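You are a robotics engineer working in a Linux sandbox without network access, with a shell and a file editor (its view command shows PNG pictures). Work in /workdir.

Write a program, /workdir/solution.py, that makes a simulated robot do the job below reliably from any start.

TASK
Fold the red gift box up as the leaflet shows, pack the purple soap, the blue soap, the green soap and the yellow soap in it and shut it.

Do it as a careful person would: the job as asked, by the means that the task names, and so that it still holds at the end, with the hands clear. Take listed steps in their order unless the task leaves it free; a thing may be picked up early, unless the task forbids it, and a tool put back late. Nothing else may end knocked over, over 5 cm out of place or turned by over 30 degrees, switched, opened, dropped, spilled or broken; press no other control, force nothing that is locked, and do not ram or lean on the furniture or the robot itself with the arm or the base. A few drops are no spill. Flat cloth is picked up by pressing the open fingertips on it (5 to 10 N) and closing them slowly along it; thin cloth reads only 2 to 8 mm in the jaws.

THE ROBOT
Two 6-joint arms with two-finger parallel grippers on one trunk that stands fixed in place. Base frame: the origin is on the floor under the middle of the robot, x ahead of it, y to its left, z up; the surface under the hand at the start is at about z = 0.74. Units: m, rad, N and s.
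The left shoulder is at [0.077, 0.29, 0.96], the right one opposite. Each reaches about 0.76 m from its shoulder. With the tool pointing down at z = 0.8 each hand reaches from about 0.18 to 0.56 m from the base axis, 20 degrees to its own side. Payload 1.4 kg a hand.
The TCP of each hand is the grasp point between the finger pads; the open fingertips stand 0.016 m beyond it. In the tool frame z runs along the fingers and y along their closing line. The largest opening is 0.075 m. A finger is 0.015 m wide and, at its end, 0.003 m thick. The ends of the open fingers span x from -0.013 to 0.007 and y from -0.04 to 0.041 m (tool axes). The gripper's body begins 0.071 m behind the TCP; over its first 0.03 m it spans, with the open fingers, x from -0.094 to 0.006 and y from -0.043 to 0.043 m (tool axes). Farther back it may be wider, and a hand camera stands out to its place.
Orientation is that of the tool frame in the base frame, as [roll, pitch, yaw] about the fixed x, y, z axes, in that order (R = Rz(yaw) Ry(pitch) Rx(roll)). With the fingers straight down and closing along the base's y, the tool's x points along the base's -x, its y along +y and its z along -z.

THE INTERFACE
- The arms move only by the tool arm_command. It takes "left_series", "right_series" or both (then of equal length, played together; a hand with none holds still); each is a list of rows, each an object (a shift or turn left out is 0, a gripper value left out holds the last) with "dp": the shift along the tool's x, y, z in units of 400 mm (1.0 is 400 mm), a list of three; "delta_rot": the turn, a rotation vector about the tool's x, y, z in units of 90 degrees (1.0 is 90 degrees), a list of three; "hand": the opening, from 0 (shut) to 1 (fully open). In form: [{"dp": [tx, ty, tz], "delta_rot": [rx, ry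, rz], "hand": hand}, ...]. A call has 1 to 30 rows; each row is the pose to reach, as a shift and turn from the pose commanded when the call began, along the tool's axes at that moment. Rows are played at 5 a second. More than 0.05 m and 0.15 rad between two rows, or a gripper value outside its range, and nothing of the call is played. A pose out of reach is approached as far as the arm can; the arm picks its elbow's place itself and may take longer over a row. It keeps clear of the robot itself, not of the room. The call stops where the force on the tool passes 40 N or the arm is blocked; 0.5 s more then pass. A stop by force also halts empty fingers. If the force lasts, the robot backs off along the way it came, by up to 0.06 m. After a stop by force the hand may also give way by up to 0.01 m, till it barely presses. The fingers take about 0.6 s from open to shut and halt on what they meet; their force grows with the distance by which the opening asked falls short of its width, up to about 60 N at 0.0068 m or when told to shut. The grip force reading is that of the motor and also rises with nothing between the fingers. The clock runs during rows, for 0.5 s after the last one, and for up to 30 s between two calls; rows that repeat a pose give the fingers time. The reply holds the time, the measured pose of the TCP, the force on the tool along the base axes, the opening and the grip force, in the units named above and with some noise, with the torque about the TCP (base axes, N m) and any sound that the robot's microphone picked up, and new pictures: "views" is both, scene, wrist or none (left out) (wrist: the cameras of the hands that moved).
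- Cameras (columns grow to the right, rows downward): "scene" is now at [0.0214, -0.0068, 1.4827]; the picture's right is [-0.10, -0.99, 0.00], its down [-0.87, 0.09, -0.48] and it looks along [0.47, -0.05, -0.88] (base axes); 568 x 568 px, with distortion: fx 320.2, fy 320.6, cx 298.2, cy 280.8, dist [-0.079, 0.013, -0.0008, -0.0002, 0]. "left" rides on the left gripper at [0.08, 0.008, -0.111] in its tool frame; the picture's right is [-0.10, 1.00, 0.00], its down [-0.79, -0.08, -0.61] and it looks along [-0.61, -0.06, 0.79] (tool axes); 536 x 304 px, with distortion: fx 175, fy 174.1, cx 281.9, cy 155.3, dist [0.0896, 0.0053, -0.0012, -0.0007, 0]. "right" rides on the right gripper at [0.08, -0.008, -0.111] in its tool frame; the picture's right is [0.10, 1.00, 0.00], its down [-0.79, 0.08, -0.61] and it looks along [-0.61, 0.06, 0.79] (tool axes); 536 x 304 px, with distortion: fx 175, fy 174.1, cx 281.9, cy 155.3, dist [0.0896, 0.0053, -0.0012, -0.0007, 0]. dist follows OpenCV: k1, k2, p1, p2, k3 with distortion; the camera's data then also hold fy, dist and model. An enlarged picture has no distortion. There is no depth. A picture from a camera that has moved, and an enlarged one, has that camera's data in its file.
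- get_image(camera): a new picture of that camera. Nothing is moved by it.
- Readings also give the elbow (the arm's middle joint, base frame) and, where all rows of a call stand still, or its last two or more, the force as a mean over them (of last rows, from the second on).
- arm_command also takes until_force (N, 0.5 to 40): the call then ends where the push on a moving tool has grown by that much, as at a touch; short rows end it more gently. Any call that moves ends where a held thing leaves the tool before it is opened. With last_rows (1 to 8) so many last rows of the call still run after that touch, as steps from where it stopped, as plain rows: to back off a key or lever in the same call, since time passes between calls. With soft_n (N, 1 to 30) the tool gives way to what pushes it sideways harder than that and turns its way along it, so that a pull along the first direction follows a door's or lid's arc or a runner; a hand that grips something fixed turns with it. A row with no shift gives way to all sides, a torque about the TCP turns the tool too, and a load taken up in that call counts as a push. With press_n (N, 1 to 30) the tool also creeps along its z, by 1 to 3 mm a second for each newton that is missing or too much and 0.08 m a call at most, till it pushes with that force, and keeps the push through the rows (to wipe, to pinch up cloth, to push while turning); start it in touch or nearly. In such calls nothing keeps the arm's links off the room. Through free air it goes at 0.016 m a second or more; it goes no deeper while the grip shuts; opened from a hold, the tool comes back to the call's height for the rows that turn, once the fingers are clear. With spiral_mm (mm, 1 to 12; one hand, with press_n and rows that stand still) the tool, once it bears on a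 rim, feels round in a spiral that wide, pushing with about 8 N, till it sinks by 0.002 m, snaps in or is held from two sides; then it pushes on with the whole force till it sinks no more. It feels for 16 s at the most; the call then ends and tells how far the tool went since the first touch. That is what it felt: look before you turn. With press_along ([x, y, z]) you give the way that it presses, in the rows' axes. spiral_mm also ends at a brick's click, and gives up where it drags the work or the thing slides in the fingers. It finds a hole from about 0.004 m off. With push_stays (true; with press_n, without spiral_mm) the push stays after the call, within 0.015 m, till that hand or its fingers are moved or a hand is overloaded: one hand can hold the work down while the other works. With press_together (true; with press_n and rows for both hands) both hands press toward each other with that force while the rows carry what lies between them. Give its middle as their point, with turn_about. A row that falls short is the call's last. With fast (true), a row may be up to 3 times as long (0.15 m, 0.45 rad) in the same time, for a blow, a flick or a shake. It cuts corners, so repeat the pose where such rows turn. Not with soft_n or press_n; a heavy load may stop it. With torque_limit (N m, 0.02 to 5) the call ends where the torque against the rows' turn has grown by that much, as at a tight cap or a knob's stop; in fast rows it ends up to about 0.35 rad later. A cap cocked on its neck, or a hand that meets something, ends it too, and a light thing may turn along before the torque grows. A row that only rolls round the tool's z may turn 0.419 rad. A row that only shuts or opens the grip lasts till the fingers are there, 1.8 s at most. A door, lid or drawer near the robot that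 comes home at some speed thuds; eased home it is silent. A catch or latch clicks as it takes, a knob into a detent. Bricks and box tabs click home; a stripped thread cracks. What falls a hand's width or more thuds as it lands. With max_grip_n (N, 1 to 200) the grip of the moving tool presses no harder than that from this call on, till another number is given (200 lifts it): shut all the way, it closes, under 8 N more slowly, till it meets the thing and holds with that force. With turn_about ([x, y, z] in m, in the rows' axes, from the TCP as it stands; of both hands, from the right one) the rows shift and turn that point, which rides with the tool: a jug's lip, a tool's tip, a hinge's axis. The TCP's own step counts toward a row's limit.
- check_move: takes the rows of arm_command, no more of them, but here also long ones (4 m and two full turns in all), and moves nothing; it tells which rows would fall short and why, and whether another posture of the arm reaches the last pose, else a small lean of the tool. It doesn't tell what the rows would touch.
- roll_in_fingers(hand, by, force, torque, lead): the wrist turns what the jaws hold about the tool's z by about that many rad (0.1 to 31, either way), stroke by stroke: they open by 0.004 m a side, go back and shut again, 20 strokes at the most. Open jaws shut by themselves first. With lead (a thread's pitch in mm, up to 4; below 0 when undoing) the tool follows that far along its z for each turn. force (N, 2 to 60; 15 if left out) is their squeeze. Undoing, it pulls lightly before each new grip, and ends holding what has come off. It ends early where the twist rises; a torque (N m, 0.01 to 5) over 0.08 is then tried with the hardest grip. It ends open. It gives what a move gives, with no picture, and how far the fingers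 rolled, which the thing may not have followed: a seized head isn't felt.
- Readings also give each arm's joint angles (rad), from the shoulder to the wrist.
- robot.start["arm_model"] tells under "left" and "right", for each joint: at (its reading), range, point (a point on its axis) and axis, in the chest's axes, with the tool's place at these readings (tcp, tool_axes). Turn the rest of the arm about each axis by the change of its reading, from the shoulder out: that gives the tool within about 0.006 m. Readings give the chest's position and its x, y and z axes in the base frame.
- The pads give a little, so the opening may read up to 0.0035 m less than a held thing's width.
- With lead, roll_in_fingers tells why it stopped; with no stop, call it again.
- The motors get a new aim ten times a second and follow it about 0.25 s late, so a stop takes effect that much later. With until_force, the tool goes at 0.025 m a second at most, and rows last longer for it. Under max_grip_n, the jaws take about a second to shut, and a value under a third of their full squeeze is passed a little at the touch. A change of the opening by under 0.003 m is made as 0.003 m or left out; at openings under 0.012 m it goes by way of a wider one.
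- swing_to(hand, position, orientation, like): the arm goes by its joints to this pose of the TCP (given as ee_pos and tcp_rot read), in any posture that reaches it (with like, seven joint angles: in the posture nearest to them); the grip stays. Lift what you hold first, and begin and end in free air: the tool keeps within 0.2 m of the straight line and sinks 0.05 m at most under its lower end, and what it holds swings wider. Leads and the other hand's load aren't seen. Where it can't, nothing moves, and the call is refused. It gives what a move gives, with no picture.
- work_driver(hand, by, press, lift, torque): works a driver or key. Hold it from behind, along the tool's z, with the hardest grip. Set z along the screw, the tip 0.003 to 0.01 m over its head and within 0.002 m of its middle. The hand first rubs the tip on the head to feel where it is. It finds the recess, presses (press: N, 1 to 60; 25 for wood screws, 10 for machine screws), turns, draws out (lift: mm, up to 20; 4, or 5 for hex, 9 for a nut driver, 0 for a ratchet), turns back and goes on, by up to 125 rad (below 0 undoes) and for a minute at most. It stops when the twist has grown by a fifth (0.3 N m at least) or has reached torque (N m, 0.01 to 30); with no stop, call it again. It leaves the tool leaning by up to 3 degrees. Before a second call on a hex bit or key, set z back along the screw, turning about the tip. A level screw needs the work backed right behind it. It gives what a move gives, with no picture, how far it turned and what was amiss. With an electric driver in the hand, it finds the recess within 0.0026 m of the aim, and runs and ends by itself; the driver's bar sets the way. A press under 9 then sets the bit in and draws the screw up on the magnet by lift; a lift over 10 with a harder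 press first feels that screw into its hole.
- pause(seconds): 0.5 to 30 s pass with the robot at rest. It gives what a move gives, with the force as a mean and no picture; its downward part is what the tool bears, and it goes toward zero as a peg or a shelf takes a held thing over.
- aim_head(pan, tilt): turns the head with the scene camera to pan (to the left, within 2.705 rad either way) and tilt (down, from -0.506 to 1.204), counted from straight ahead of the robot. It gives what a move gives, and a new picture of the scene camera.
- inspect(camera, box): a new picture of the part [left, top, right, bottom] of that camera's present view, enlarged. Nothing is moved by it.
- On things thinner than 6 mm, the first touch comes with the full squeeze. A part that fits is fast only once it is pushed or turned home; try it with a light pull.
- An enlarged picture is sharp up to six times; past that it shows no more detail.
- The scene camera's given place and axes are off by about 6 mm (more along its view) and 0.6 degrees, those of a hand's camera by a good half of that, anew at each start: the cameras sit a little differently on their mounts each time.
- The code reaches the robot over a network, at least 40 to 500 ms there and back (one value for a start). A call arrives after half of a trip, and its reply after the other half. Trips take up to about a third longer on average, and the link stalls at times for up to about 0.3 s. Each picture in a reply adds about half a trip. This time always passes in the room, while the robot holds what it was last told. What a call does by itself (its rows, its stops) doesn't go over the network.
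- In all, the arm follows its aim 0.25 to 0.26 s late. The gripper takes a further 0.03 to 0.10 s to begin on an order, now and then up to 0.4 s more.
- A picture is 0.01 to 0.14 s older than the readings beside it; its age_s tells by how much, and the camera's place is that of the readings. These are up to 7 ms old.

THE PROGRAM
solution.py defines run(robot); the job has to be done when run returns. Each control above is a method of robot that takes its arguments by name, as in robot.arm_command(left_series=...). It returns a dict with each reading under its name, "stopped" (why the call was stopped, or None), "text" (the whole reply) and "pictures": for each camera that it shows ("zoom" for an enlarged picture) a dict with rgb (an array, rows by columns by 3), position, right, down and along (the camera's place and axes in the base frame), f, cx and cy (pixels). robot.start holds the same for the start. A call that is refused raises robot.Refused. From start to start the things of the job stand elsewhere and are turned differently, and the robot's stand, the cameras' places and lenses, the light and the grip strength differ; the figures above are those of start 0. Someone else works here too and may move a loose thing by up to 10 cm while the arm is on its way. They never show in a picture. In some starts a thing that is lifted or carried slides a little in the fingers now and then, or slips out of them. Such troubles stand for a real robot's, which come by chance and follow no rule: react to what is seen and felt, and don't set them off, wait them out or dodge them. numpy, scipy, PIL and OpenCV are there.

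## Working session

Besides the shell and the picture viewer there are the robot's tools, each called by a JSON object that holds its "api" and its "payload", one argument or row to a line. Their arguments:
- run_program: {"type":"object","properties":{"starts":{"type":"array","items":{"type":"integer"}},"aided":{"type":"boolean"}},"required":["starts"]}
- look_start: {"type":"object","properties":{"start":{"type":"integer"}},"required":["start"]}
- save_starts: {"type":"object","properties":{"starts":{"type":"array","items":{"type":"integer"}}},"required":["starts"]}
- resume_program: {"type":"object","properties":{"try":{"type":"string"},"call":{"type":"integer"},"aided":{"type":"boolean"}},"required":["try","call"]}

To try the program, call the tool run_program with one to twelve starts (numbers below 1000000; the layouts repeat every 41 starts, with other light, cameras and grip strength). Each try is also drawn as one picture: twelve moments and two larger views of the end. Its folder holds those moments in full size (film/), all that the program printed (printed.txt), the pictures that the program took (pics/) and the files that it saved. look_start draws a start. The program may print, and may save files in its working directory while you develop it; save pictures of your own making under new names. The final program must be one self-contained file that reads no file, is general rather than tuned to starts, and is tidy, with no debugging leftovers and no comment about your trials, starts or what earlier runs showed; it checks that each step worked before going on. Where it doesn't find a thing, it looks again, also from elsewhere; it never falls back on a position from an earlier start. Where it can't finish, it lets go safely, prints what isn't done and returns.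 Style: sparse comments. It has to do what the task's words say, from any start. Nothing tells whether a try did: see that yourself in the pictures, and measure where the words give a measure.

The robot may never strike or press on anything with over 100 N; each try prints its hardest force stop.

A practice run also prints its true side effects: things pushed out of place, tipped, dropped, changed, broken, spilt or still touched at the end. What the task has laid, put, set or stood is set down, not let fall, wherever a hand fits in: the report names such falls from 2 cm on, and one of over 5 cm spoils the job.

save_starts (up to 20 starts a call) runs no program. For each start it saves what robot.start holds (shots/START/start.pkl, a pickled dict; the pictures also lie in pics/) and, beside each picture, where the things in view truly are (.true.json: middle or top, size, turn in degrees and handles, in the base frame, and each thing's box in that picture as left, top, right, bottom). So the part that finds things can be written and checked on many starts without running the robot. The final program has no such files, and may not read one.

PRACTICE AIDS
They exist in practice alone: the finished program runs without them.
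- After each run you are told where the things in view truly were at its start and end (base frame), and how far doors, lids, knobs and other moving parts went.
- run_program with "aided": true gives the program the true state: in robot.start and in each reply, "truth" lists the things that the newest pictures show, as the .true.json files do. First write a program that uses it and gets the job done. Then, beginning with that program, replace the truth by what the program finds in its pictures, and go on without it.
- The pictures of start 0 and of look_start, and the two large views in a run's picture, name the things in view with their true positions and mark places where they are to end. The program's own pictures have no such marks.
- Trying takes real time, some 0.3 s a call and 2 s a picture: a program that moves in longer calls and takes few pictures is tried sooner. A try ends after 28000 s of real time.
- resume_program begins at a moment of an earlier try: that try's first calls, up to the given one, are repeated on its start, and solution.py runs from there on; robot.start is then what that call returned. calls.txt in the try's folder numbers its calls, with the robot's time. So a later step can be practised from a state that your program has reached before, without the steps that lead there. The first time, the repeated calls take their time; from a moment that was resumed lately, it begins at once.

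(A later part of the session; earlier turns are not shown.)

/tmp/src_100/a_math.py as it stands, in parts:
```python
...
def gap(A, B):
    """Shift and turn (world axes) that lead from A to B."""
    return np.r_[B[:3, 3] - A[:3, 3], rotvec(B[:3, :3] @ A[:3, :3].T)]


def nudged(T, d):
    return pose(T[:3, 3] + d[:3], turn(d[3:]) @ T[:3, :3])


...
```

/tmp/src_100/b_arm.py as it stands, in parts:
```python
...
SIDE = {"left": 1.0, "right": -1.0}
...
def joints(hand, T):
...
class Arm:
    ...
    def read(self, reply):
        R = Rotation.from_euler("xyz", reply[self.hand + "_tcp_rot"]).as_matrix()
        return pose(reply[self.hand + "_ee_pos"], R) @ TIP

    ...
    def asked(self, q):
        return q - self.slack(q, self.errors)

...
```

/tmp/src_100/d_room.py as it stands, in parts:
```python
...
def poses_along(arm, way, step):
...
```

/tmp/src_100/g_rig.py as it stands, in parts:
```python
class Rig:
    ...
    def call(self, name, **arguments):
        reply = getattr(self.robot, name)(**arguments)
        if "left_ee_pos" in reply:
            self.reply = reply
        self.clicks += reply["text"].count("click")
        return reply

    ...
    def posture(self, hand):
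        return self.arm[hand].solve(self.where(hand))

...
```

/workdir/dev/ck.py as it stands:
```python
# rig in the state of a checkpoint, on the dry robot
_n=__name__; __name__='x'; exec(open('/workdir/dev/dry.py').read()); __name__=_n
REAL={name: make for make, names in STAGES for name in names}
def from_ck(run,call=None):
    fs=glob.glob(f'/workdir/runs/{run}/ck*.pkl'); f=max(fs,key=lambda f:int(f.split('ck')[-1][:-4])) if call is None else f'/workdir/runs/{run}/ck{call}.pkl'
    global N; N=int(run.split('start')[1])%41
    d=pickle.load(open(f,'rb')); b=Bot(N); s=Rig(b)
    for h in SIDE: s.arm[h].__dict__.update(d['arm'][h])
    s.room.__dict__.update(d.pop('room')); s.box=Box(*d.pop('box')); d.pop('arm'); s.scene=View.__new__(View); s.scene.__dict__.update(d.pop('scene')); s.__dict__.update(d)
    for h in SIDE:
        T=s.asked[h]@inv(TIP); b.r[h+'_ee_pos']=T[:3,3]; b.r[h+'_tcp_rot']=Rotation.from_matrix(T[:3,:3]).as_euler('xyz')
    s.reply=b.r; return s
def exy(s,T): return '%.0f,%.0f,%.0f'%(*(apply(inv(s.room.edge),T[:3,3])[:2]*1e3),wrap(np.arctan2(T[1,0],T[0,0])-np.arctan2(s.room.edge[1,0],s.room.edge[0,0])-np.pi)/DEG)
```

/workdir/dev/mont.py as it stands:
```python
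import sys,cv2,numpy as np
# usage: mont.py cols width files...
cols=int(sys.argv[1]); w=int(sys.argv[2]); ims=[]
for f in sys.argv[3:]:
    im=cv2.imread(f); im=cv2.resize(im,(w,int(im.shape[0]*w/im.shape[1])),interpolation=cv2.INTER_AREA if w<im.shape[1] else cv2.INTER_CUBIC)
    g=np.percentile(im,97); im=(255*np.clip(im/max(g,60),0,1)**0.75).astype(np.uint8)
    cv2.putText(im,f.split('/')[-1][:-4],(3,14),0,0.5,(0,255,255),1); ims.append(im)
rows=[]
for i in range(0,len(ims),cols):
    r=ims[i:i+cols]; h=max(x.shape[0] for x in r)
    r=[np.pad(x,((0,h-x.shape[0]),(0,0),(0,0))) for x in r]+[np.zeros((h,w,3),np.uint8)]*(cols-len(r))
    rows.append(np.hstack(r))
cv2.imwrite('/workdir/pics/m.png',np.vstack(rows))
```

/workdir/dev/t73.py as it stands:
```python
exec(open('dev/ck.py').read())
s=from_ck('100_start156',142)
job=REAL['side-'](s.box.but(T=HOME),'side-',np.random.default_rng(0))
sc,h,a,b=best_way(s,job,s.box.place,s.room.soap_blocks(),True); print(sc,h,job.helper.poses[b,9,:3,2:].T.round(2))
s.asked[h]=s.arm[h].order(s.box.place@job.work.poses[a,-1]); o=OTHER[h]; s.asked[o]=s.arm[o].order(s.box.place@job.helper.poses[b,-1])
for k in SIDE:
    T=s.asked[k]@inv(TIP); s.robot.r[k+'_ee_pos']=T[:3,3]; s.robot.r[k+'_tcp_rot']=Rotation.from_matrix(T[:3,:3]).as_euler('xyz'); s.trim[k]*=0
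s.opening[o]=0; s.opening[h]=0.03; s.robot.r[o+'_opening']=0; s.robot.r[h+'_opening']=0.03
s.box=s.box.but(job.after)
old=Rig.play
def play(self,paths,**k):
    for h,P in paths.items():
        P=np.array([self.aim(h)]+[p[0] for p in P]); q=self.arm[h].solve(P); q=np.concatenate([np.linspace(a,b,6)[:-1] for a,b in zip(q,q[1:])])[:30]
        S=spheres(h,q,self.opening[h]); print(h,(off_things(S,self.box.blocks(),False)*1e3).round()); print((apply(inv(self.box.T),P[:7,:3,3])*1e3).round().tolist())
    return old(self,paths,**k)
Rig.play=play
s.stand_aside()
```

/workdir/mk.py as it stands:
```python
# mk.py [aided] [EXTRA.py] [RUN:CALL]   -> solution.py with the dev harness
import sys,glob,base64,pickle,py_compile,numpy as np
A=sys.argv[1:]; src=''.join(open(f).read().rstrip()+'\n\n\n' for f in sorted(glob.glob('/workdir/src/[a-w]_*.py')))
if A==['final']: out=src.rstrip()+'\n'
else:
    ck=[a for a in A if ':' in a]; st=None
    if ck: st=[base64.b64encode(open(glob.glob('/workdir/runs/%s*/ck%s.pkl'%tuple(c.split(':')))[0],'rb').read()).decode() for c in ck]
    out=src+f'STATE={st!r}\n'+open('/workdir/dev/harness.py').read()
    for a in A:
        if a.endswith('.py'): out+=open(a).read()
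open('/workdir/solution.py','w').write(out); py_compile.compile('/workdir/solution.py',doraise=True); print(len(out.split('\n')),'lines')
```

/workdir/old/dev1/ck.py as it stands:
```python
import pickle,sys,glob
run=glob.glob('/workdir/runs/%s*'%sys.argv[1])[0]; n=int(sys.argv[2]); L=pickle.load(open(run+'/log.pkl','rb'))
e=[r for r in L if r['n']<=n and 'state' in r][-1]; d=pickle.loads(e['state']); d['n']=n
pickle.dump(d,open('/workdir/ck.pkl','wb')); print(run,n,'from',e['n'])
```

```bash
cd /workdir && for f in runs/100*/log.txt runs/099*/log.txt; do awk -v f=$(echo $f | sed 's/.*start//; s/\/.*//') '/^  carry/{buf=""; on=1} on && !/^  box.*moved \[ *-*[0-2]\. *-*[0-2]\.\]|^     off /{s=$0; gsub(/ +/," ",s); sub(/front .*/,"",s); sub(/\(the readings.*/,"",s); sub(/; the comm.*/,"",s); sub(/stopped in row/,"stop",s); sub(/: the held thing left the tool/," LEFT",s); buf=buf " |" s} /^## [pP][kK]/{n=$0; gsub(/[^0-9]/,"",n); if (n+0>40 && f!="147" && f!="156") print f, substr(buf,1,330); on=0}' $f; done
```

```text
144  | carry blue left 132,217,-159 -> 142,220,167 leans 0 0 tip 0 |## soapgone | soap blue 182,208,-159 moved 51 err [-5. -2. 0.] 0 [] | soap green 42,334,-16 moved 0 err [-6. -4. 0.] 1 [] | soap yellow 144,313,161 moved 0 err [-5. -3. 0.] 2 [] |## pkL(42)
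150  | carry purple left 323,395,-13 -> 115,456,19 leans 42 43 tip 12 | offset [0. 0.] 0 |## VIS[rim84/94] | soap purple 381,352,-15 moved 72 err [-2. -0. 0.] -1 [] |## PKL(286)
150  | carry purple left 381,352,-15 -> 212,418,18 leans 50 40 tip 9 |## soapgone |## VIS[rim84/94] |## PKL(182)
150  | carry purple left 382,354,-22 -> 213,419,18 leans 42 33 tip 9 | offset [0. 0.] 0 | ! 539 stop 5 (left hand) LEFT | box 543 165,442,16 moved [-2. 3.] -2.3 err [-1. -1.] -0.3 [0.32]  |## VIS[rim84/94 flap75/60] |## PKL(180)
151  | carry purple left 47,379,-103 -> 222,533,-178 leans 35 35 tip 0 |## soapgone | soap purple 47,349,-104 moved 30 err [-0. -3. 0.] -1 [] |## pkL(254)
153  | carry blue left 139,543,-19 -> 142,594,15 leans 42 42 tip 0 | offset [0. 0.] 0 | box 618 87,411,14 moved [-0. 3.] -0.3 err [ 1. -2.] -0.1 [0.04]  | soap blue 147,537,-1 moved 10 err [-10. 1. 0.] -4 [] |## pkL(57)
154  | carry yellow right 217,461,-91 -> 262,396,-167 leans 50 49 tip 0 | offset [0. 1.] 4 | soap yellow 197,585,-80 moved 126 err [ 0. -6. 0.] -0 [] |## pkR(200)
154  | carry yellow right 178,507,-81 -> 262,396,-167 leans 50 49 tip 0 | offset [-0. 2.] 6 | soap yellow 171,594,-101 moved 87 err [-0. -7. 0.] 1 [] |## pkR(218)
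155  | carry yellow right 344,320,-93 -> 202,453,-137 leans 43 42 tip 0 |## soapgone | soap yellow 441,336,-93 moved 98 err [-3. -1. 0.] 0 [] |## pkR(266)
127  | carry purple left 144,548,10 -> 110,373,13 leans 24 21 tip 0 | offset [ 0. -8.] 3 | soap blue 50,605,-42 moved 0 err [-2. -8. 0.] 1 [] | soap green 127,644,44 moved 0 err [-3. -7. 0.] 0 [] |## PKL(178)
127  | carry green left 128,645,44 -> 94,437,13 leans 21 17 tip 15 | offset [ -0. -10.] -0 | ! 656 stop 7 (left hand) LEFT | soap green 140,628,34 moved 21 err [-3. -6. 0.] -0 [] | soap purple 115,377,7 moved 2 err [ 7. -7. 0.] -4 [] |## PKL(196)
129  | carry yellow left 401,357,-175 -> 200,295,166 leans 30 30 tip 12 |## soapgone | soap purple 110,258,-22 moved 2 err [ 6. 10. 0.] -8 [] |## PKL(210)
133  | carry yellow left 311,406,17 -> 122,596,38 leans 42 42 tip 0 |## soapgone | soap blue 221,626,-24 moved 0 err [-11. -7. 0.] -12 [] | soap yellow 273,362,17 moved 58 err [-2. -1. 0.] 0 [] |## pkL(278)
134  | carry yellow left 43,567,21 -> 242,495,21 leans 43 42 tip 0 | offset [ 4. -4.] -3 | soap green 252,286,-6 moved 9 err [ -7. -10. 0.] -16 [] |## pkL(216)
134  | carry green right 193,226,10 -> 102,195,-32 leans 36 35 tip 0 | offset [0. 0.] 0 | soap blue 44,654,-1 moved 23 err [-2. -4. 0.] -2 [] | soap green 193,210,-133 moved 15 err [-13. -20. 0.] 27 [] | soap yellow 11,596,26 moved 39 err [-3. -4. 0.] -1 [] |## pkR(92)
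136  | carry purple right 44,350,-30 -> 322,355,-171 leans 35 35 tip 0 |## soapgone |## pkR(278)
138  | carry green left 279,538,23 -> 42,612,16 leans 49 49 tip 0 |## soapgone | soap green 336,589,24 moved 76 err [-3. -0. 0.] 1 [] |## pkL(295)
140  | carry purple left 142,87,-151 -> 42,281,177 leans 7 7 tip 0 | offset [3. 4.] 0 | ! 63 stop 5 (left hand) LEFT | soap purple 139,93,-153 moved 7 err [-1. -4. 0.] 0 [] |## pkL(211)
141  | carry blue left 77,538,-7 -> 287,203,-0 leans 49 49 tip 0 |## soapgone |## PKL(395)
141  | carry blue left 78,538,-7 -> 287,203,-0 leans 49 49 tip 0 |## soapgone |## PKL(395)
141  | carry green left 45,612,17 -> 287,203,-0 leans 49 49 tip 0 | offset [ 2. -4.] -2 | ! 563 stop 5 (left hand) LEFT |## PKL(471)
```

```bash
cd /workdir; for r in 149 154 153; do echo $r; grep -n "^  !\|job wing\|job side\|job front \|job back " runs/100_start$r/log.txt | cut -c1-150 | head -24; done
```

```text
149
13:  job side- left z [ 0.03  0.64 -0.77] x [ 0.  -0.8 -0.6] p [-107.    0.] | pin [40. 20.] [-0.41 -0.25 -0.88] from 0
44:  job side+ left z [-0.04  0.34 -0.94] x [0.  0.9 0.3] p [107. -35.] | pin [  7. -22.] [ 0.36 -0.37 -0.86] from 0
73:  job front ear- right z [ 0.36 -0.21 -0.91] x [0.9 0.4 0.3] p [ -91. -125.] | pin [  3. -10.] [-0.2   0.13 -0.97] from -37
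84:  job front ear+ left z [-0.46  0.33 -0.82] x [-0.2  0.9  0.4] p [  80. -125.] | pin [ -9. -19.] [-0.04  0.06 -1.  ] from -22
97:  job front left z [-0.34  0.04 -0.94] x [ 0.9  0.  -0.3] p [   0. -152.] | pin [-24.  60.] [ 0.32 -0.68 -0.66] from 0,0,0
120:  job front left z [-0.34  0.   -0.94] x [ 0.9  0.  -0.3] p [ 23. -83.] | pin [-10.  48.] [ 0.16 -0.24 -0.96] from 41,6,13
136:  ! 228 stopped in row 2 (left hand): the held thing left the tool; the commanded pose is now the measured one
139:  ! 231 heard: click, click
145:  job back ear- right z [ 0.05  0.   -1.  ] x [ 0.4 -0.9  0. ] p [-84. 126.] | pin [48. 30.] [-0.12  0.13 -0.98] from -37
157:  job back ear+ right z [ 0.09  0.1  -0.99] x [ 0.3 -1.  -0.1] p [ 77. 126.] | pin [ 14. -42.] [-0.28  0.26 -0.92] from -24
170:  job wing+ left z [-0.04  0.5  -0.87] x [-0.  -0.9 -0.5] p [ 98. 252.] | pin [-45. 233.] [ 0.17 -0.4  -0.9 ] from 0
189:  job wing+ left z [-0.04  0.5  -0.87] x [-0.  -0.9 -0.5] p [ 98. 252.] | pin [-45. 273.] [ 0.09 -0.66 -0.75] from 0
196:  job wing+ left z [-0.04  0.5  -0.87] x [-0.  -0.9 -0.5] p [ 98. 252.] | pin [  3. 273.] [ 0.44 -0.38 -0.81] from 0
203:  job wing+ left z [-0.04  0.5  -0.87] x [-0.  -0.9 -0.5] p [ 98. 252.] | pin [-31. 265.] [ 0.21 -0.6  -0.77] from 0
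210:  job wing+ left z [-0.04  0.34 -0.94] x [-0.  -0.9 -0.3] p [ 98. 208.] | pin [-39. 227.] [ 0.04 -0.52 -0.85] from 0
217:  job wing+ left z [-0.04  0.5  -0.87] x [-0.  -0.9 -0.5] p [ 98. 252.] | pin [-26. 255.] [ 0.11 -0.5  -0.86] from 0
236:  job wing+ left z [-0.04  0.34 -0.94] x [-0.  -0.9 -0.3] p [ 98. 208.] | pin [-42. 225.] [-0.07 -0.6  -0.8 ] from 0
254:  job wing+ right z [-0.04 -0.17 -0.98] x [ 0.  -1.   0.2] p [ 98. 208.] | pin [-27. 205.] [-0.04  0.44 -0.9 ] from 0
260:  job wing+ right z [-0.04 -0.34 -0.94] x [-0.   0.9 -0.3] p [ 98. 230.] | pin [ -0. 214.] [ 0.2   0.61 -0.76] from 0
154
61:  job side+ left z [-0.05  0.   -1.  ] x [ 0. -1.  0.] p [107.   0.] | pin [-33. -21.] [ 0.63  0.1  -0.77] from 0
90:  job side- right z [ 0.04 -0.34 -0.94] x [ 0.   0.9 -0.3] p [-107.    0.] | pin [ 40. -23.] [-0.1   0.34 -0.94] from 0
117:  job front ear+ left z [-0.46 -0.09 -0.88] x [-0.3  0.9  0.1] p [  90. -128.] | pin [-41.  16.] [-0.05 -0.03 -1.  ] from -39
131:  job front ear- right z [ 0.4  -0.12 -0.91] x [0.9 0.4 0.3] p [ -92. -125.] | pin [ 50. -40.] [-0.25  0.52 -0.82] from -39
145:  job front left z [-0.5   0.04 -0.87] x [ 0.9  0.  -0.5] p [ -18. -152.] | pin [-24.  68.] [ 0.02 -0.22 -0.98] from 0,0,0
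169:  job front left z [-0.34  0.   -0.94] x [ 0.9  0.  -0.3] p [ 46. -83.] | pin [12. 38.] [ 0.51 -0.23 -0.83] from 41,4,10
183:  ! 284 stopped in row 2 (left hand): the held thing left the tool; the commanded pose is now the measured one
186:  ! 287 heard: click, click
193:  job back ear- right z [ 0.03 -0.23 -0.97] x [ 0.5  0.9 -0.2] p [-81. 118.] | pin [ 41. -37.] [-0.27  0.17 -0.95] from -34
198:  job back ear- right z [-0.15 -0.14 -0.98] x [ 0.9  0.3 -0.2] p [-78. 115.] | pin [ 57. -23.] [-0.05  0.39 -0.92] from -12
212:  job back ear+ right z [ 0.06 -0.55 -0.84] x [-0.8  0.5 -0.4] p [ 86. 115.] | pin [-6.  0.] [ 0.05 -0.09 -0.99] from -36
223:  job wing+ left z [-0.04  0.17 -0.98] x [0.  1.  0.2] p [ 98. 208.] | pin [-20. 233.] [ 0.19 -0.38 -0.91] from 0
241:  job wing+ left z [-0.04  0.34 -0.94] x [-0.  -0.9 -0.3] p [ 98. 208.] | pin [-31. 200.] [ 0.44 -0.44 -0.78] from 1
261:  job wing+ left z [-0.04  0.17 -0.98] x [0.  1.  0.2] p [ 98. 208.] | pin [-29. 205.] [ 0.39 -0.22 -0.9 ] from 0
279:  job wing+ left z [-0.04  0.5  -0.87] x [0.  0.9 0.5] p [ 98. 230.] | pin [ -2. 236.] [ 0.16 -0.28 -0.95] from 0
309:  job wing- right z [ 0.05  0.   -1.  ] x [0. 1. 0.] p [-98. 230.] | pin [ 34. 233.] [-0.42 -0.29 -0.86] from 0
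316:  job wing- right z [ 0.05  0.   -1.  ] x [0. 1. 0.] p [-98. 252.] | pin [ 37. 271.] [-0.33 -0.04 -0.94] from 0
322:  job wing- right z [ 0.05  0.   -1.  ] x [0. 1. 0.] p [-98. 230.] | pin [ 22. 247.] [-0.43  0.04 -0.9 ] from 0
328:  job wing- right z [ 0.04 -0.17 -0.98] x [ 0.   1.  -0.2] p [-98. 230.] | pin [ 30. 232.] [-0.37  0.24 -0.9 ] from 0
335:  job wing- right z [ 0.05  0.   -1.  ] x [0. 1. 0.] p [-98. 230.] | pin [ 21. 228.] [-0.42 -0.16 -0.89] from 0
341:  job wing- right z [ 0.04 -0.17 -0.98] x [ 0.   1.  -0.2] p [-98. 230.] | pin [ 43. 253.] [-0.37 -0.04 -0.93] from 0
347:  job wing- right z [ 0.04  0.17 -0.98] x [-0.   1.   0.2] p [-98. 252.] | pin [ 33. 252.] [-0.35 -0.19 -0.91] from 0
406:  job back right z [ 0.   -0.83 -0.56] x [1. 0. 0.] p [-40. 167.] | pin [39. -7.] [-0.25 -0.01 -0.97] from 0,32
459:  job back right z [-0.17 -0.73 -0.66] x [ 1.  -0.1 -0.1] p [ 0. 40.] | pin [  0. -95.] [-0.43  0.51 -0.75] from 22,42,61
153
81:  job side+ left z [-0.04  0.34 -0.94] x [0.  0.9 0.3] p [107.   0.] | pin [-24.  22.] [ 0.29 -0.28 -0.91] from 0
86:  ! 149 stopped in row 4 (left hand): the force on the tool passed its limit at 44 N (the readings are from after the stop); the commanded pose is 
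89:  job side+ left z [-0.04  0.5  -0.87] x [0.  0.9 0.5] p [107.   0.] | pin [-39.   7.] [ 0.22 -0.16 -0.96] from 3
94:  ! 165 stopped in row 4 (left hand): the force on the tool passed its limit at 42 N (the readings are from after the stop); the commanded pose is 
97:  job side+ left z [-0.04  0.5  -0.87] x [-0.  -0.9 -0.5] p [107.   0.] | pin [-28.   6.] [ 0.47 -0.21 -0.85] from 1
113:  job side+ left z [-0.05  0.   -1.  ] x [0. 1. 0.] p [107.   0.] | pin [-36.   2.] [ 0.27 -0.6  -0.75] from 3
138:  job side+ left z [-0.14  0.   -0.99] x [ 0. -1.  0.] p [107.   0.] | pin [-37.  15.] [ 0.65 -0.43 -0.63] from 21
155:  job side- right z [ 0.05  0.   -1.  ] x [0. 1. 0.] p [-107.   35.] | pin [27. 38.] [-0.27 -0.59 -0.76] from 0
182:  job front ear+ left z [-0.46 -0.09 -0.88] x [-0.3  0.9  0.1] p [  89. -128.] | pin [-57.  59.] [-0.04 -0.19 -0.98] from -39
195:  job front ear- right z [ 0.36 -0.21 -0.91] x [0.9 0.4 0.3] p [ -89. -125.] | pin [20. -8.] [-0.25 -0.23 -0.94] from -35
208:  job front left z [-0.5   0.04 -0.87] x [ 0.9  0.  -0.5] p [ -18. -152.] | pin [-35.  60.] [ 0.47 -0.36 -0.81] from 0,0,0
231:  job front left z [-0.34  0.   -0.94] x [ 0.9  0.  -0.3] p [ 46. -83.] | pin [-2. 40.] [ 0.45 -0.22 -0.86] from 42,4,10
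240:  ! 386 stopped in row 5 (left hand): the held thing left the tool; the commanded pose is now the measured one
245:  ! 392 heard: click, click
252:  job back ear- right z [ 0.16 -0.35 -0.92] x [ 0.1  0.9 -0.3] p [-79. 125.] | pin [-16. -45.] [-0.35  0.28 -0.89] from -33
271:  job back ear+ right z [ 0.35 -0.27 -0.9 ] x [-0.8  0.4 -0.4] p [ 91. 118.] | pin [ 22. -37.] [-0.   -0.01 -1.  ] from -35
284:  job wing+ left z [-0.04  0.5  -0.87] x [0.  0.9 0.5] p [ 98. 230.] | pin [-15. 251.] [ 0.49 -0.05 -0.87] from 0
299:  job wing+ left z [-0.04  0.34 -0.94] x [0.  0.9 0.3] p [ 98. 208.] | pin [-28. 221.] [ 0.45 -0.07 -0.89] from 0
327:  job wing+ left z [-0.04  0.34 -0.94] x [0.  0.9 0.3] p [ 98. 208.] | pin [-40. 223.] [ 0.69  0.03 -0.72] from 4
357:  job wing- right z [ 0.05  0.   -1.  ] x [0. 1. 0.] p [-98. 230.] | pin [ 17. 250.] [-0.47 -0.24 -0.85] from 0
444:  job back right z [ 0.   -0.83 -0.56] x [1. 0. 0.] p [-40. 167.] | pin [55. -5.] [-0.06  0.08 -0.99] from 0,31
481:  job back right z [-0.17 -0.73 -0.66] x [ 1.  -0.1 -0.1] p [ 0. 40.] | pin [  0. -94.] [-0.12  0.65 -0.75] from 13,43,66
```

```bash
cd /workdir && cat dev/x_lab.py | head -20; cat > dev/x_sync.py <<'E'
def lab(s):
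    for hand in SIDE:
        s.play({hand: poses_along(s.arm[hand],[s.posture(hand),np.array([s.posture(hand)[0], -0.45, 1.8, 1.42, np.pi / 2, 0])],0.045)})
    h='left'; arm=s.arm[h]
    Q=[np.array(q) for q in ([0.2,-0.2,1.7,1.2,1.57,0],[-0.3,0.0,1.5,1.0,1.2,1.0],[0.5,-0.1,1.6,1.1,1.9,-1.0])]
    def tour(tag):
        for q in Q:
            s.play({h: poses_along(arm,[joints(h,s.asked[h]),q],0.045)})
            d=gap(s.asked[h],arm.read(s.reply)); print(tag,(d*1e3).round(1))
    tour('base')
    s.asked[h]=nudged(s.asked[h],[0.003,0,0,0.03,0.02,0.03]); tour('off')
    for k in range(2):
        r=s.reply; t=r['clock']
        rep=s.call('swing_to',hand=h,position=list(map(float,r[h+'_ee_pos'])),orientation=list(map(float,r[h+'_tcp_rot'])),like=list(map(float,r[h+'_joint angles'])))
        print([l for l in rep['text'].split('\n') if not l.startswith(('right_','chest','head'))], rep['clock']-t)
        s.asked[h]=arm.read(r); print('after',(gap(s.asked[h],arm.read(s.reply))*1e3).round(1)); tour('sync')
MAIN=lab
E
python mk.py dev/x_sync.py
```

```text
WATCH=2; CHUNK=2; ALSO=['side+','side-','front ear+','front ear-']
ROLL = [(0, 0, 0, 34, 60, 0), (64, 0, 0, 34, 60, 1), (86, 4, 30, 34, 60, 2), (88, 6, 56, 33, 60, 3),
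        (88, 8, 78, 33, 60, 3.5), (88, 10, 94, 33, 58, 4), (88, 11, 108, 34, 55, 4), (88, 12, 120, 35, 48, 4),
        (89, 15, 128, 36, 42, 4), (90, 22, 130, 37, 35, 4), (90, 32, 130, 37, 28, 4)]
def MAIN(s):
    log('restored',s.n); see_box(s); one(s,'inner')
2806 lines
```

{"api": "run_program", "payload": {
  "starts": [149]
}}

```text
start 149: the program ran to its end; ended at 45 s after 16 calls; force stops 0; side effects: none; picture: runs/101_start149/film.png
truly, at the start (base frame, m): red gift box middle [0.345, 0.168, 0.741], turned 169.0 degrees; soap middle [0.288, 0.456, 0.75], turned -57.0 degrees; red gift box inside top [0.345, 0.166, 0.743], turned 169.0 degrees; soap middle [0.395, 0.471, 0.75], turned 144.0 degrees; soap middle [0.395, 0.575, 0.75], turned -58.0 degrees; soap middle [0.527, 0.494, 0.75], turned -169.0 degrees; red gift box back wall middle [0.325, 0.059, 0.741], turned to -0.0 degrees (shut 90.0, open 0.0); red gift box lid middle [0.305, -0.045, 0.741], turned to 0.0 degrees (shut 90.0, open 0.0); red gift box right lid wing middle [0.201, -0.028, 0.741], turned to 0.0 degrees (shut 90.0, open 0.0); red gift box right back ear middle [0.211, 0.081, 0.741], turned to 0.0 degrees (shut 90.0, open 0.0); red gift box right front ear middle [0.252, 0.3, 0.741], turned to -0.0 degrees (shut 90.0, open 0.0); red gift box inner wall middle [0.376, 0.33, 0.741], turned to 0.0 degrees (shut 90.0, open 0.0); red gift box lid flap middle [0.286, -0.144, 0.741], turned to 0.0 degrees (shut 90.0, open 0.0); red gift box left lid wing middle [0.408, -0.068, 0.741], turned to 0.0 degrees (shut 90.0, open 0.0); red gift box wall top middle [0.371, 0.303, 0.741], turned to -0.0 degrees (shut 90.0, open 0.0); red gift box left back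 ear middle [0.438, 0.038, 0.741], turned to 0.0 degrees (shut 90.0, open 0.0)
truly, at the end (base frame, m): red gift box middle [0.345, 0.168, 0.741], turned 169.0 degrees; soap middle [0.288, 0.456, 0.75], turned -57.0 degrees; red gift box inside top [0.345, 0.166, 0.743], turned 169.0 degrees; soap middle [0.395, 0.471, 0.75], turned 144.0 degrees; soap middle [0.395, 0.575, 0.75], turned -58.0 degrees; soap middle [0.527, 0.494, 0.75], turned -169.0 degrees; red gift box lid flap middle [0.286, -0.144, 0.741], turned to 0.0 degrees (shut 90.0, open 0.0); red gift box right lid wing middle [0.201, -0.028, 0.741], turned to 0.0 degrees (shut 90.0, open 0.0); red gift box front wall middle [0.366, 0.276, 0.741], turned to -0.0 degrees (shut 90.0, open 0.0); red gift box wall top middle [0.371, 0.303, 0.741], turned to -0.0 degrees (shut 90.0, open 0.0); red gift box left front ear middle [0.479, 0.257, 0.741], turned to -0.0 degrees (shut 90.0, open 0.0); red gift box left side middle [0.459, 0.146, 0.741], turned to 0.0 degrees (shut 90.0, open 0.0); red gift box lid middle [0.305, -0.045, 0.741], turned to 0.0 degrees (shut 90.0, open 0.0); gift box leaflet middle [0.636, 0.125, 0.875], turned -90.0 degrees; red gift box inner wall middle [0.376, 0.33, 0.741], turned to 0.0 degrees (shut 90.0, open 0.0); red gift box right front ear middle [0.252, 0.3, 0.741], turned to -0.0 degrees (shut 90.0, open 0.0)
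truly, parts that move: red gift box back wall turns from 90 (shut) to 0 (open) degrees: -0 at the start, -0 to -0 on the way, -0 at the end; red gift box lid turns from 90 (shut) to 0 (open) degrees: 0 at the start, 0 to 0 on the way, 0 at the end; red gift box right lid wing turns from 90 (shut) to 0 (open) degrees: 0 at the start, 0 to 0 on the way, 0 at the end; red gift box right back ear turns from 90 (shut) to 0 (open) degrees: 0 at the start, 0 to 0 on the way, 0 at the end; red gift box right front ear turns from 90 (shut) to 0 (open) degrees: -0 at the start, -0 to -0 on the way, -0 at the end; red gift box inner wall turns from 90 (shut) to 0 (open) degrees: 0 at the start, 0 to 0 on the way, 0 at the end; red gift box lid flap turns from 90 (shut) to 0 (open) degrees: 0 at the start, 0 to 0 on the way, 0 at the end; red gift box left lid wing turns from 90 (shut) to 0 (open) degrees: 0 at the start, 0 to 0 on the way, 0 at the end
base [ 1.4 -1.3 -2.4 -2.9 -1.5  3.2]
base [-0.6 -1.   0.5 -0.1  1.8 -0.4]
base [ 0.1  0.   0.2 -1.6 -2.   7.3]
off [  0.3   2.2  -2.3 -28.6 -23.6 -31.1]
off [ -1.5  -0.2  -1.2 -25.2 -18.2 -28.5]
off [ -3.2   0.3   0.2 -34.5 -20.5 -26.7]
['clock: 23.7', 'left_ee_pos: [0.387, 0.2213, 1.1003]', 'left_tcp_rot: [2.496, 0.086, 1.691]', 'left_force: [-0.5, 0.7, 0.6]', 'left_wrist_torque: [-0.01, 0.01, 0.0]', 'left_opening: 0.075', 'left_grip_force: 0.1', 'left_joint angles: [0.487, -0.148, 0.0, 1.649, 1.051, 1.862, -1.025]', 'left_elbow: [0.043, 0.3091, 1.2209]'] 0.8000000000000007
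after [-0.  -0.2 -0.2  1.   0.1 -0. ]
sync [ 1.7 -1.3  0.6  4.8 -5.1 -1.8]
sync [-0.8  2.1  0.7  4.6  0.  -3.4]
sync [-0.5 -0.8 -0.3 -3.8 -1.3 -1.8]
['clock: 34.6', 'left_ee_pos: [0.3894, 0.2198, 1.0999]', 'left_tcp_rot: [2.513, 0.052, 1.718]', 'left_force: [2.9, 0.3, 2.0]', 'left_wrist_torque: [-0.03, 0.0, 0.0]', 'left_opening: 0.075', 'left_grip_force: 0.0', 'left_joint angles: [0.503, -0.101, 0.0, 1.604, 1.093, 1.899, -0.997]', 'left_elbow: [0.054, 0.3031, 1.2229]'] 0.8000000000000043
after [-0.5  0.  -0.4  1.7  2.3  0.9]
sync [ 1.  -0.1  0.6  7.4 -1.5 -1. ]
sync [-2.6 -1.7 -1.5  1.4  5.5 -5. ]
sync [ 0.6 -0.6 -0.5 -3.6 -2.3  4.3]
DONE | n=16 clock=45 t=39
```

```bash
cd /workdir && export OMP_NUM_THREADS=1 OPENBLAS_NUM_THREADS=1; sed -i 's/S=spheres(h,q,self.opening\[h\]); print.*/S=spheres(h,q,self.opening[h]); D=np.array([distances(S,[b])-RADII for b in self.box.blocks()]); print(h,[(list(PANELS)[i],j,round(D[i,t,j]*1e3)) for t in range(0,30,4) for i,j in [np.unravel_index(D[:,t].argmin(),D[:,t].shape)]],(apply(inv(self.box.T),S[0,N_FINGERS:N_HAND+4])*1e3).round().tolist(),(inv(self.box.T)@P[0])[:3,:3].round(2))/' dev/t73.py; python dev/t73.py | sed 's/np.int64//g' | tail -4; python dev/mont.py 2 700 runs/100_start156/film/07_307s.png runs/100_start156/film/08_396s.png
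```

```text
 [-0.17  0.19 -0.97]]
left [('side+', (32), 26), ('side+', (32), 27), ('side+', (32), 34), ('side+', (11), 46), ('side+', (8), 55), ('front ear+', (8), 62), ('front ear+', (8), 69), ('front ear+', (2), 74)] [[30.0, -41.0, 122.0], [46.0, -46.0, 100.0], [62.0, -52.0, 78.0], [12.0, -70.0, 117.0], [28.0, -76.0, 95.0], [44.0, -82.0, 73.0], [-6.0, -100.0, 112.0], [10.0, -106.0, 90.0], [26.0, -112.0, 68.0], [51.0, -93.0, 116.0], [108.0, 17.0, 128.0], [99.0, -11.0, 129.0], [89.0, -37.0, 128.0], [23.0, -134.0, 192.0], [51.0, -125.0, 169.0], [81.0, -115.0, 144.0], [103.0, -108.0, 173.0]] [[ 0.5   0.57 -0.65]
 [ 0.85 -0.21  0.48]
 [ 0.14 -0.79 -0.6 ]]
```

View /workdir/pics/m.png

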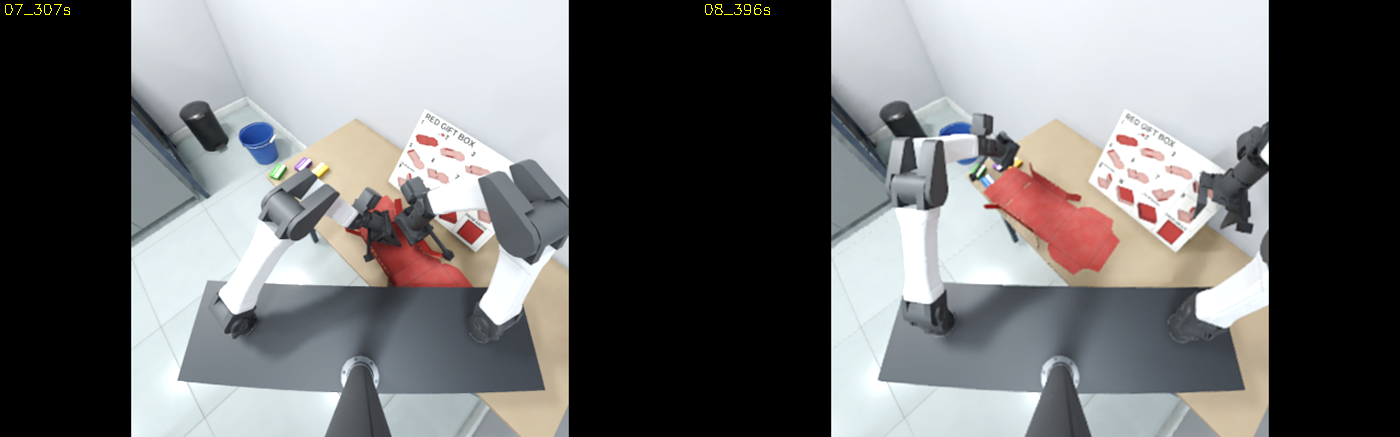

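```bash
cd /workdir; wc -l src/*; cat src/g_rig.py
```

```text
    95 src/a_math.py
   153 src/b_arm.py
    91 src/c_box.py
   113 src/d_room.py
   113 src/e_camera.py
   295 src/f_see.py
   171 src/g_rig.py
   562 src/h_strokes.py
   128 src/i_plan.py
   166 src/j_eyes.py
   293 src/k_fold.py
   332 src/l_soap.py
    95 src/m_main.py
  2607 total
class Rig:
    """Moves the hands to true poses and keeps them clear of the room."""

    def __init__(self, robot):
        self.robot, self.reply = robot, robot.start
        self.arm = {hand: Arm(hand, robot.start) for hand in SIDE}
        self.asked = {hand: self.arm[hand].read(robot.start) for hand in SIDE}
        self.opening = {hand: robot.start[hand + "_opening"] for hand in SIDE}
        self.trim = {hand: np.zeros(3) for hand in SIDE}
        self.room, self.box, self.clicks, self.halted = Room(), None, 0, set()
        self.white = {camera: white_of(picture) for camera, picture in robot.start["pictures"].items()}
        self.scene, self.skew, self.last_look = None, np.eye(4), None
        self.rng = np.random.default_rng(0)

    def call(self, name, **arguments):
        reply = getattr(self.robot, name)(**arguments)
        if "left_ee_pos" in reply:
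            self.reply = reply
        self.clicks += reply["text"].count("click")
        return reply

    def inside(self):
        return [name for name, T in self.room.soaps.items() if in_tray(self.box, T)]

    def note(self, box):
        """Notes how the box stands now; the soaps in it have gone along."""
        for name in self.inside():
            self.room.soaps[name] = box.T @ inv(self.box.T) @ self.room.soaps[name]
        self.box = box

    def where(self, hand):
        """A load bends the joints further than their readings show."""
        arm = self.arm[hand]
        read = arm.read(self.reply)
        bent = joints(hand, self.asked[hand]) - joints(hand, read)
        return arm.at(arm.solve(arm.true(read)) - UNSEEN_GIVE * bent)

    def aim(self, hand):
        return shifted(self.arm[hand].true(self.asked[hand]), -self.trim[hand])

    def posture(self, hand):
        return self.arm[hand].solve(self.where(hand))

    def width(self, hand):
        return self.reply[hand + "_opening"]

    def body(self, hand):
        return spheres(hand, self.posture(hand), self.width(hand))

    def balls(self):
        return np.concatenate([np.c_[self.body(hand), RADII] for hand in SIDE])

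    def loaded(self, hand, T, force, torque=(0, 0, 0)):
        """The pose to ask for so that the soft arm, standing at T, exerts this force and torque."""
        q = self.arm[hand].solve(T)
        return self.arm[hand].at(q + give(hand, q, np.concatenate(np.broadcast_arrays(force, torque), -1)))

    def force_for(self, hand, T, shift):
        """The change of force that moves the fingertips so far."""
        return np.linalg.solve((self.loaded(hand, T, 0.1 * np.eye(3)) - self.loaded(hand, T, 0 * UP))[:, :3, 3], 0.1 * shift)

    def rows(self, hand, steps):
        start, out = self.asked[hand] @ inv(TIP), []
        for T, opening in steps:
            step = inv(start) @ T @ inv(TIP)
            out.append({"dp": (step[:3, 3] / 0.4).tolist(), "delta_rot": (rotvec(step) / (np.pi / 2)).tolist(),
                        "hand": float(np.clip(opening / JAWS, 0, 1))})
        return out

    def play(self, paths, **options):
        """Plays lists of poses, or of (pose, opening), for one hand or both. Tells whether all went through."""
        steps = {hand: [(self.asked[hand], self.opening[hand])] for hand in paths}
        for row in zip(*paths.values()):
            goals = {hand: item if isinstance(item, tuple) else (item, steps[hand][-1][1])
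                     for hand, item in zip(paths, row)}
            ways = {hand: gap(steps[hand][-1][0], self.arm[hand].order(shifted(T, self.trim[hand])))
                    for hand, (T, _) in goals.items()}
            n = int(max(max(np.linalg.norm(d[:3]) / 0.046, np.linalg.norm(d[3:]) / 0.145) for d in ways.values())) + 1
            for hand, d in ways.items():
                steps[hand] += [(nudged(steps[hand][-1][0], d * (i + 1) / n), goals[hand][1]) for i in range(n)]
        first, tries = 1, 0
        while first < max(map(len, steps.values())):
            part = {hand: steps[hand][first:first + 30] for hand in paths}
            leads = {hand: between(self.asked[hand], part[hand][0][0], 0.047, 0.147) for hand in paths}
            extra = max(map(len, leads.values())) - 1
            for hand in paths:
                lead = [leads[hand][min(i, len(leads[hand]) - 1)] for i in range(extra)]
                part[hand] = ([(T, part[hand][0][1]) for T in lead] + part[hand])[:30]
            reply = self.call("arm_command", **{h + "_series": self.rows(h, part[h]) for h in paths}, **options)
            cut = reply["stopped"] or "out of reach" in reply["text"] or "now the measured" in reply["text"]
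            for hand in paths:
                self.asked[hand], self.opening[hand] = part[hand][-1]
                if cut:
                    self.asked[hand] = self.arm[hand].read(reply)
                    self.halted.add(hand)
            slip = re.search(r"row (\d+) [^\n]*held thing left", reply["text"])
            if slip and tries < 4:
                first, tries = first + max(0, int(slip[1]) - 1 - extra), tries + 1
            elif cut:
                return False
            else:
                first += 30 - extra
        return True

    def move(self, hand, T, opening=None, step=0.04, rest=0, **options):
        opening = self.opening[hand] if opening is None else opening
        path = between(self.aim(hand), T, step, min(step * 5, 0.14)) + [T] * rest
        return self.play({hand: [(T, opening) for T in path]}, **options)

    def merit(self, hand, poses, opening, box=None, alone=False, without=(), touching=False):
        """Millimetres of room to spare for each pose."""
        q = self.arm[hand].solve(poses)
        merit = leeway(self.arm[hand].asked(q))
        able = merit > 0
        if not able.any():
            return merit
        others = [] if alone else [self.body(OTHER[hand])]
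        spare = self.room.clearance(spheres(hand, q[able], opening), box or self.box, others, without, touching)
        merit[able] = np.minimum(merit[able], spare / MM)
        return merit

    def travel(self, hand, T, opening=None):
        """Goes to T by a clear way, and notes how far the arm sags there."""
        opening = self.opening[hand] if opening is None else opening
        arm, other = self.arm[hand], self.body(OTHER[hand])
        if hand in self.halted:
            # After a stop, only a reading in free air tells what the arm is now told.
            self.asked[hand], self.trim[hand] = arm.read(self.reply), np.zeros(3)
            self.halted.remove(hand)
        widest = max(opening, self.width(hand))
        start, goal = arm.solve(self.aim(hand)), arm.solve(T)

        def spare(q):
            P = spheres(hand, q, widest)
            ahead = dot(P[:, N_HAND + 2] - P[:, -1], unit(P[:, -1] - [0.06, 0.3 * SIDE[hand], 0.96]))
            return np.minimum(self.room.clearance(P, self.box, [other]), ahead - 0.06)

        for margin in (0.02, 0.008, 0.0):
            way = find_way(start, goal, spare, margin, self.rng)
            if way:
                break
        else:
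            raise Failed(f"there is no clear way for the {hand} hand")
        self.trim[hand] *= UP
        arrived = self.play({hand: [(pose, opening) for pose in poses_along(arm, way, 0.045)]})
        if arrived:
            self.trim[hand] = np.clip(self.trim[hand] + (T - self.where(hand))[:3, 3], -0.012, 0.012) * UP
        return arrived

    def stand_aside(self, *hands):
        """Takes the hands where they hide least of the work from the head's camera."""
        sights = np.concatenate([self.box.corners()] + [np.tile(T[:3, 3], (5, 1)) for T in self.room.soaps.values()])
        for hand in hands or sorted(SIDE, key=lambda hand: -self.where(hand)[2, 3]):
            way, reach, z = every(np.arange(-10, 100, 15) * DEG, (0.16, 0.22, 0.28), (0.95, 1.02, 1.09))
            out = np.c_[np.cos(way), SIDE[hand] * np.sin(way), 0 * way]
            poses = pose([0.06, 0.3 * SIDE[hand], 0] + out * reach[:, None] + UP * z[:, None], frame(-UP, -out))
            q = self.arm[hand].solve(poses)
            hides = [hidden(self.scene.T[:3, 3], sights, np.c_[P, RADII + 0.03]).mean() for P in spheres(hand, q, JAWS)]
            merit = self.merit(hand, poses, JAWS)
            value = np.minimum(merit, 15) - 200 * (merit < 2) - 100 * np.array(hides) - 9 * (np.abs(way) < 0.3)
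            best = np.argmax(value - 4 * np.abs(q - self.posture(hand)).max(1))
            if np.abs(q[best] - self.posture(hand)).max() > 0.1:
                self.travel(hand, poses[best])

    def back_off(self, *hands):
        """Lets go and lifts the hands straight up from wherever they have got to."""
        for hand in hands:
            T = self.where(hand)
            opening = min(JAWS, self.width(hand) + 0.012) if self.width(hand) > 0.002 else 0
            self.play({hand: [(T, opening)] * 3 + [shifted(backed(T, d), 2 * d * UP) for d in (0.005, 0.012, 0.02)]},
                      max_grip_n=200)
```

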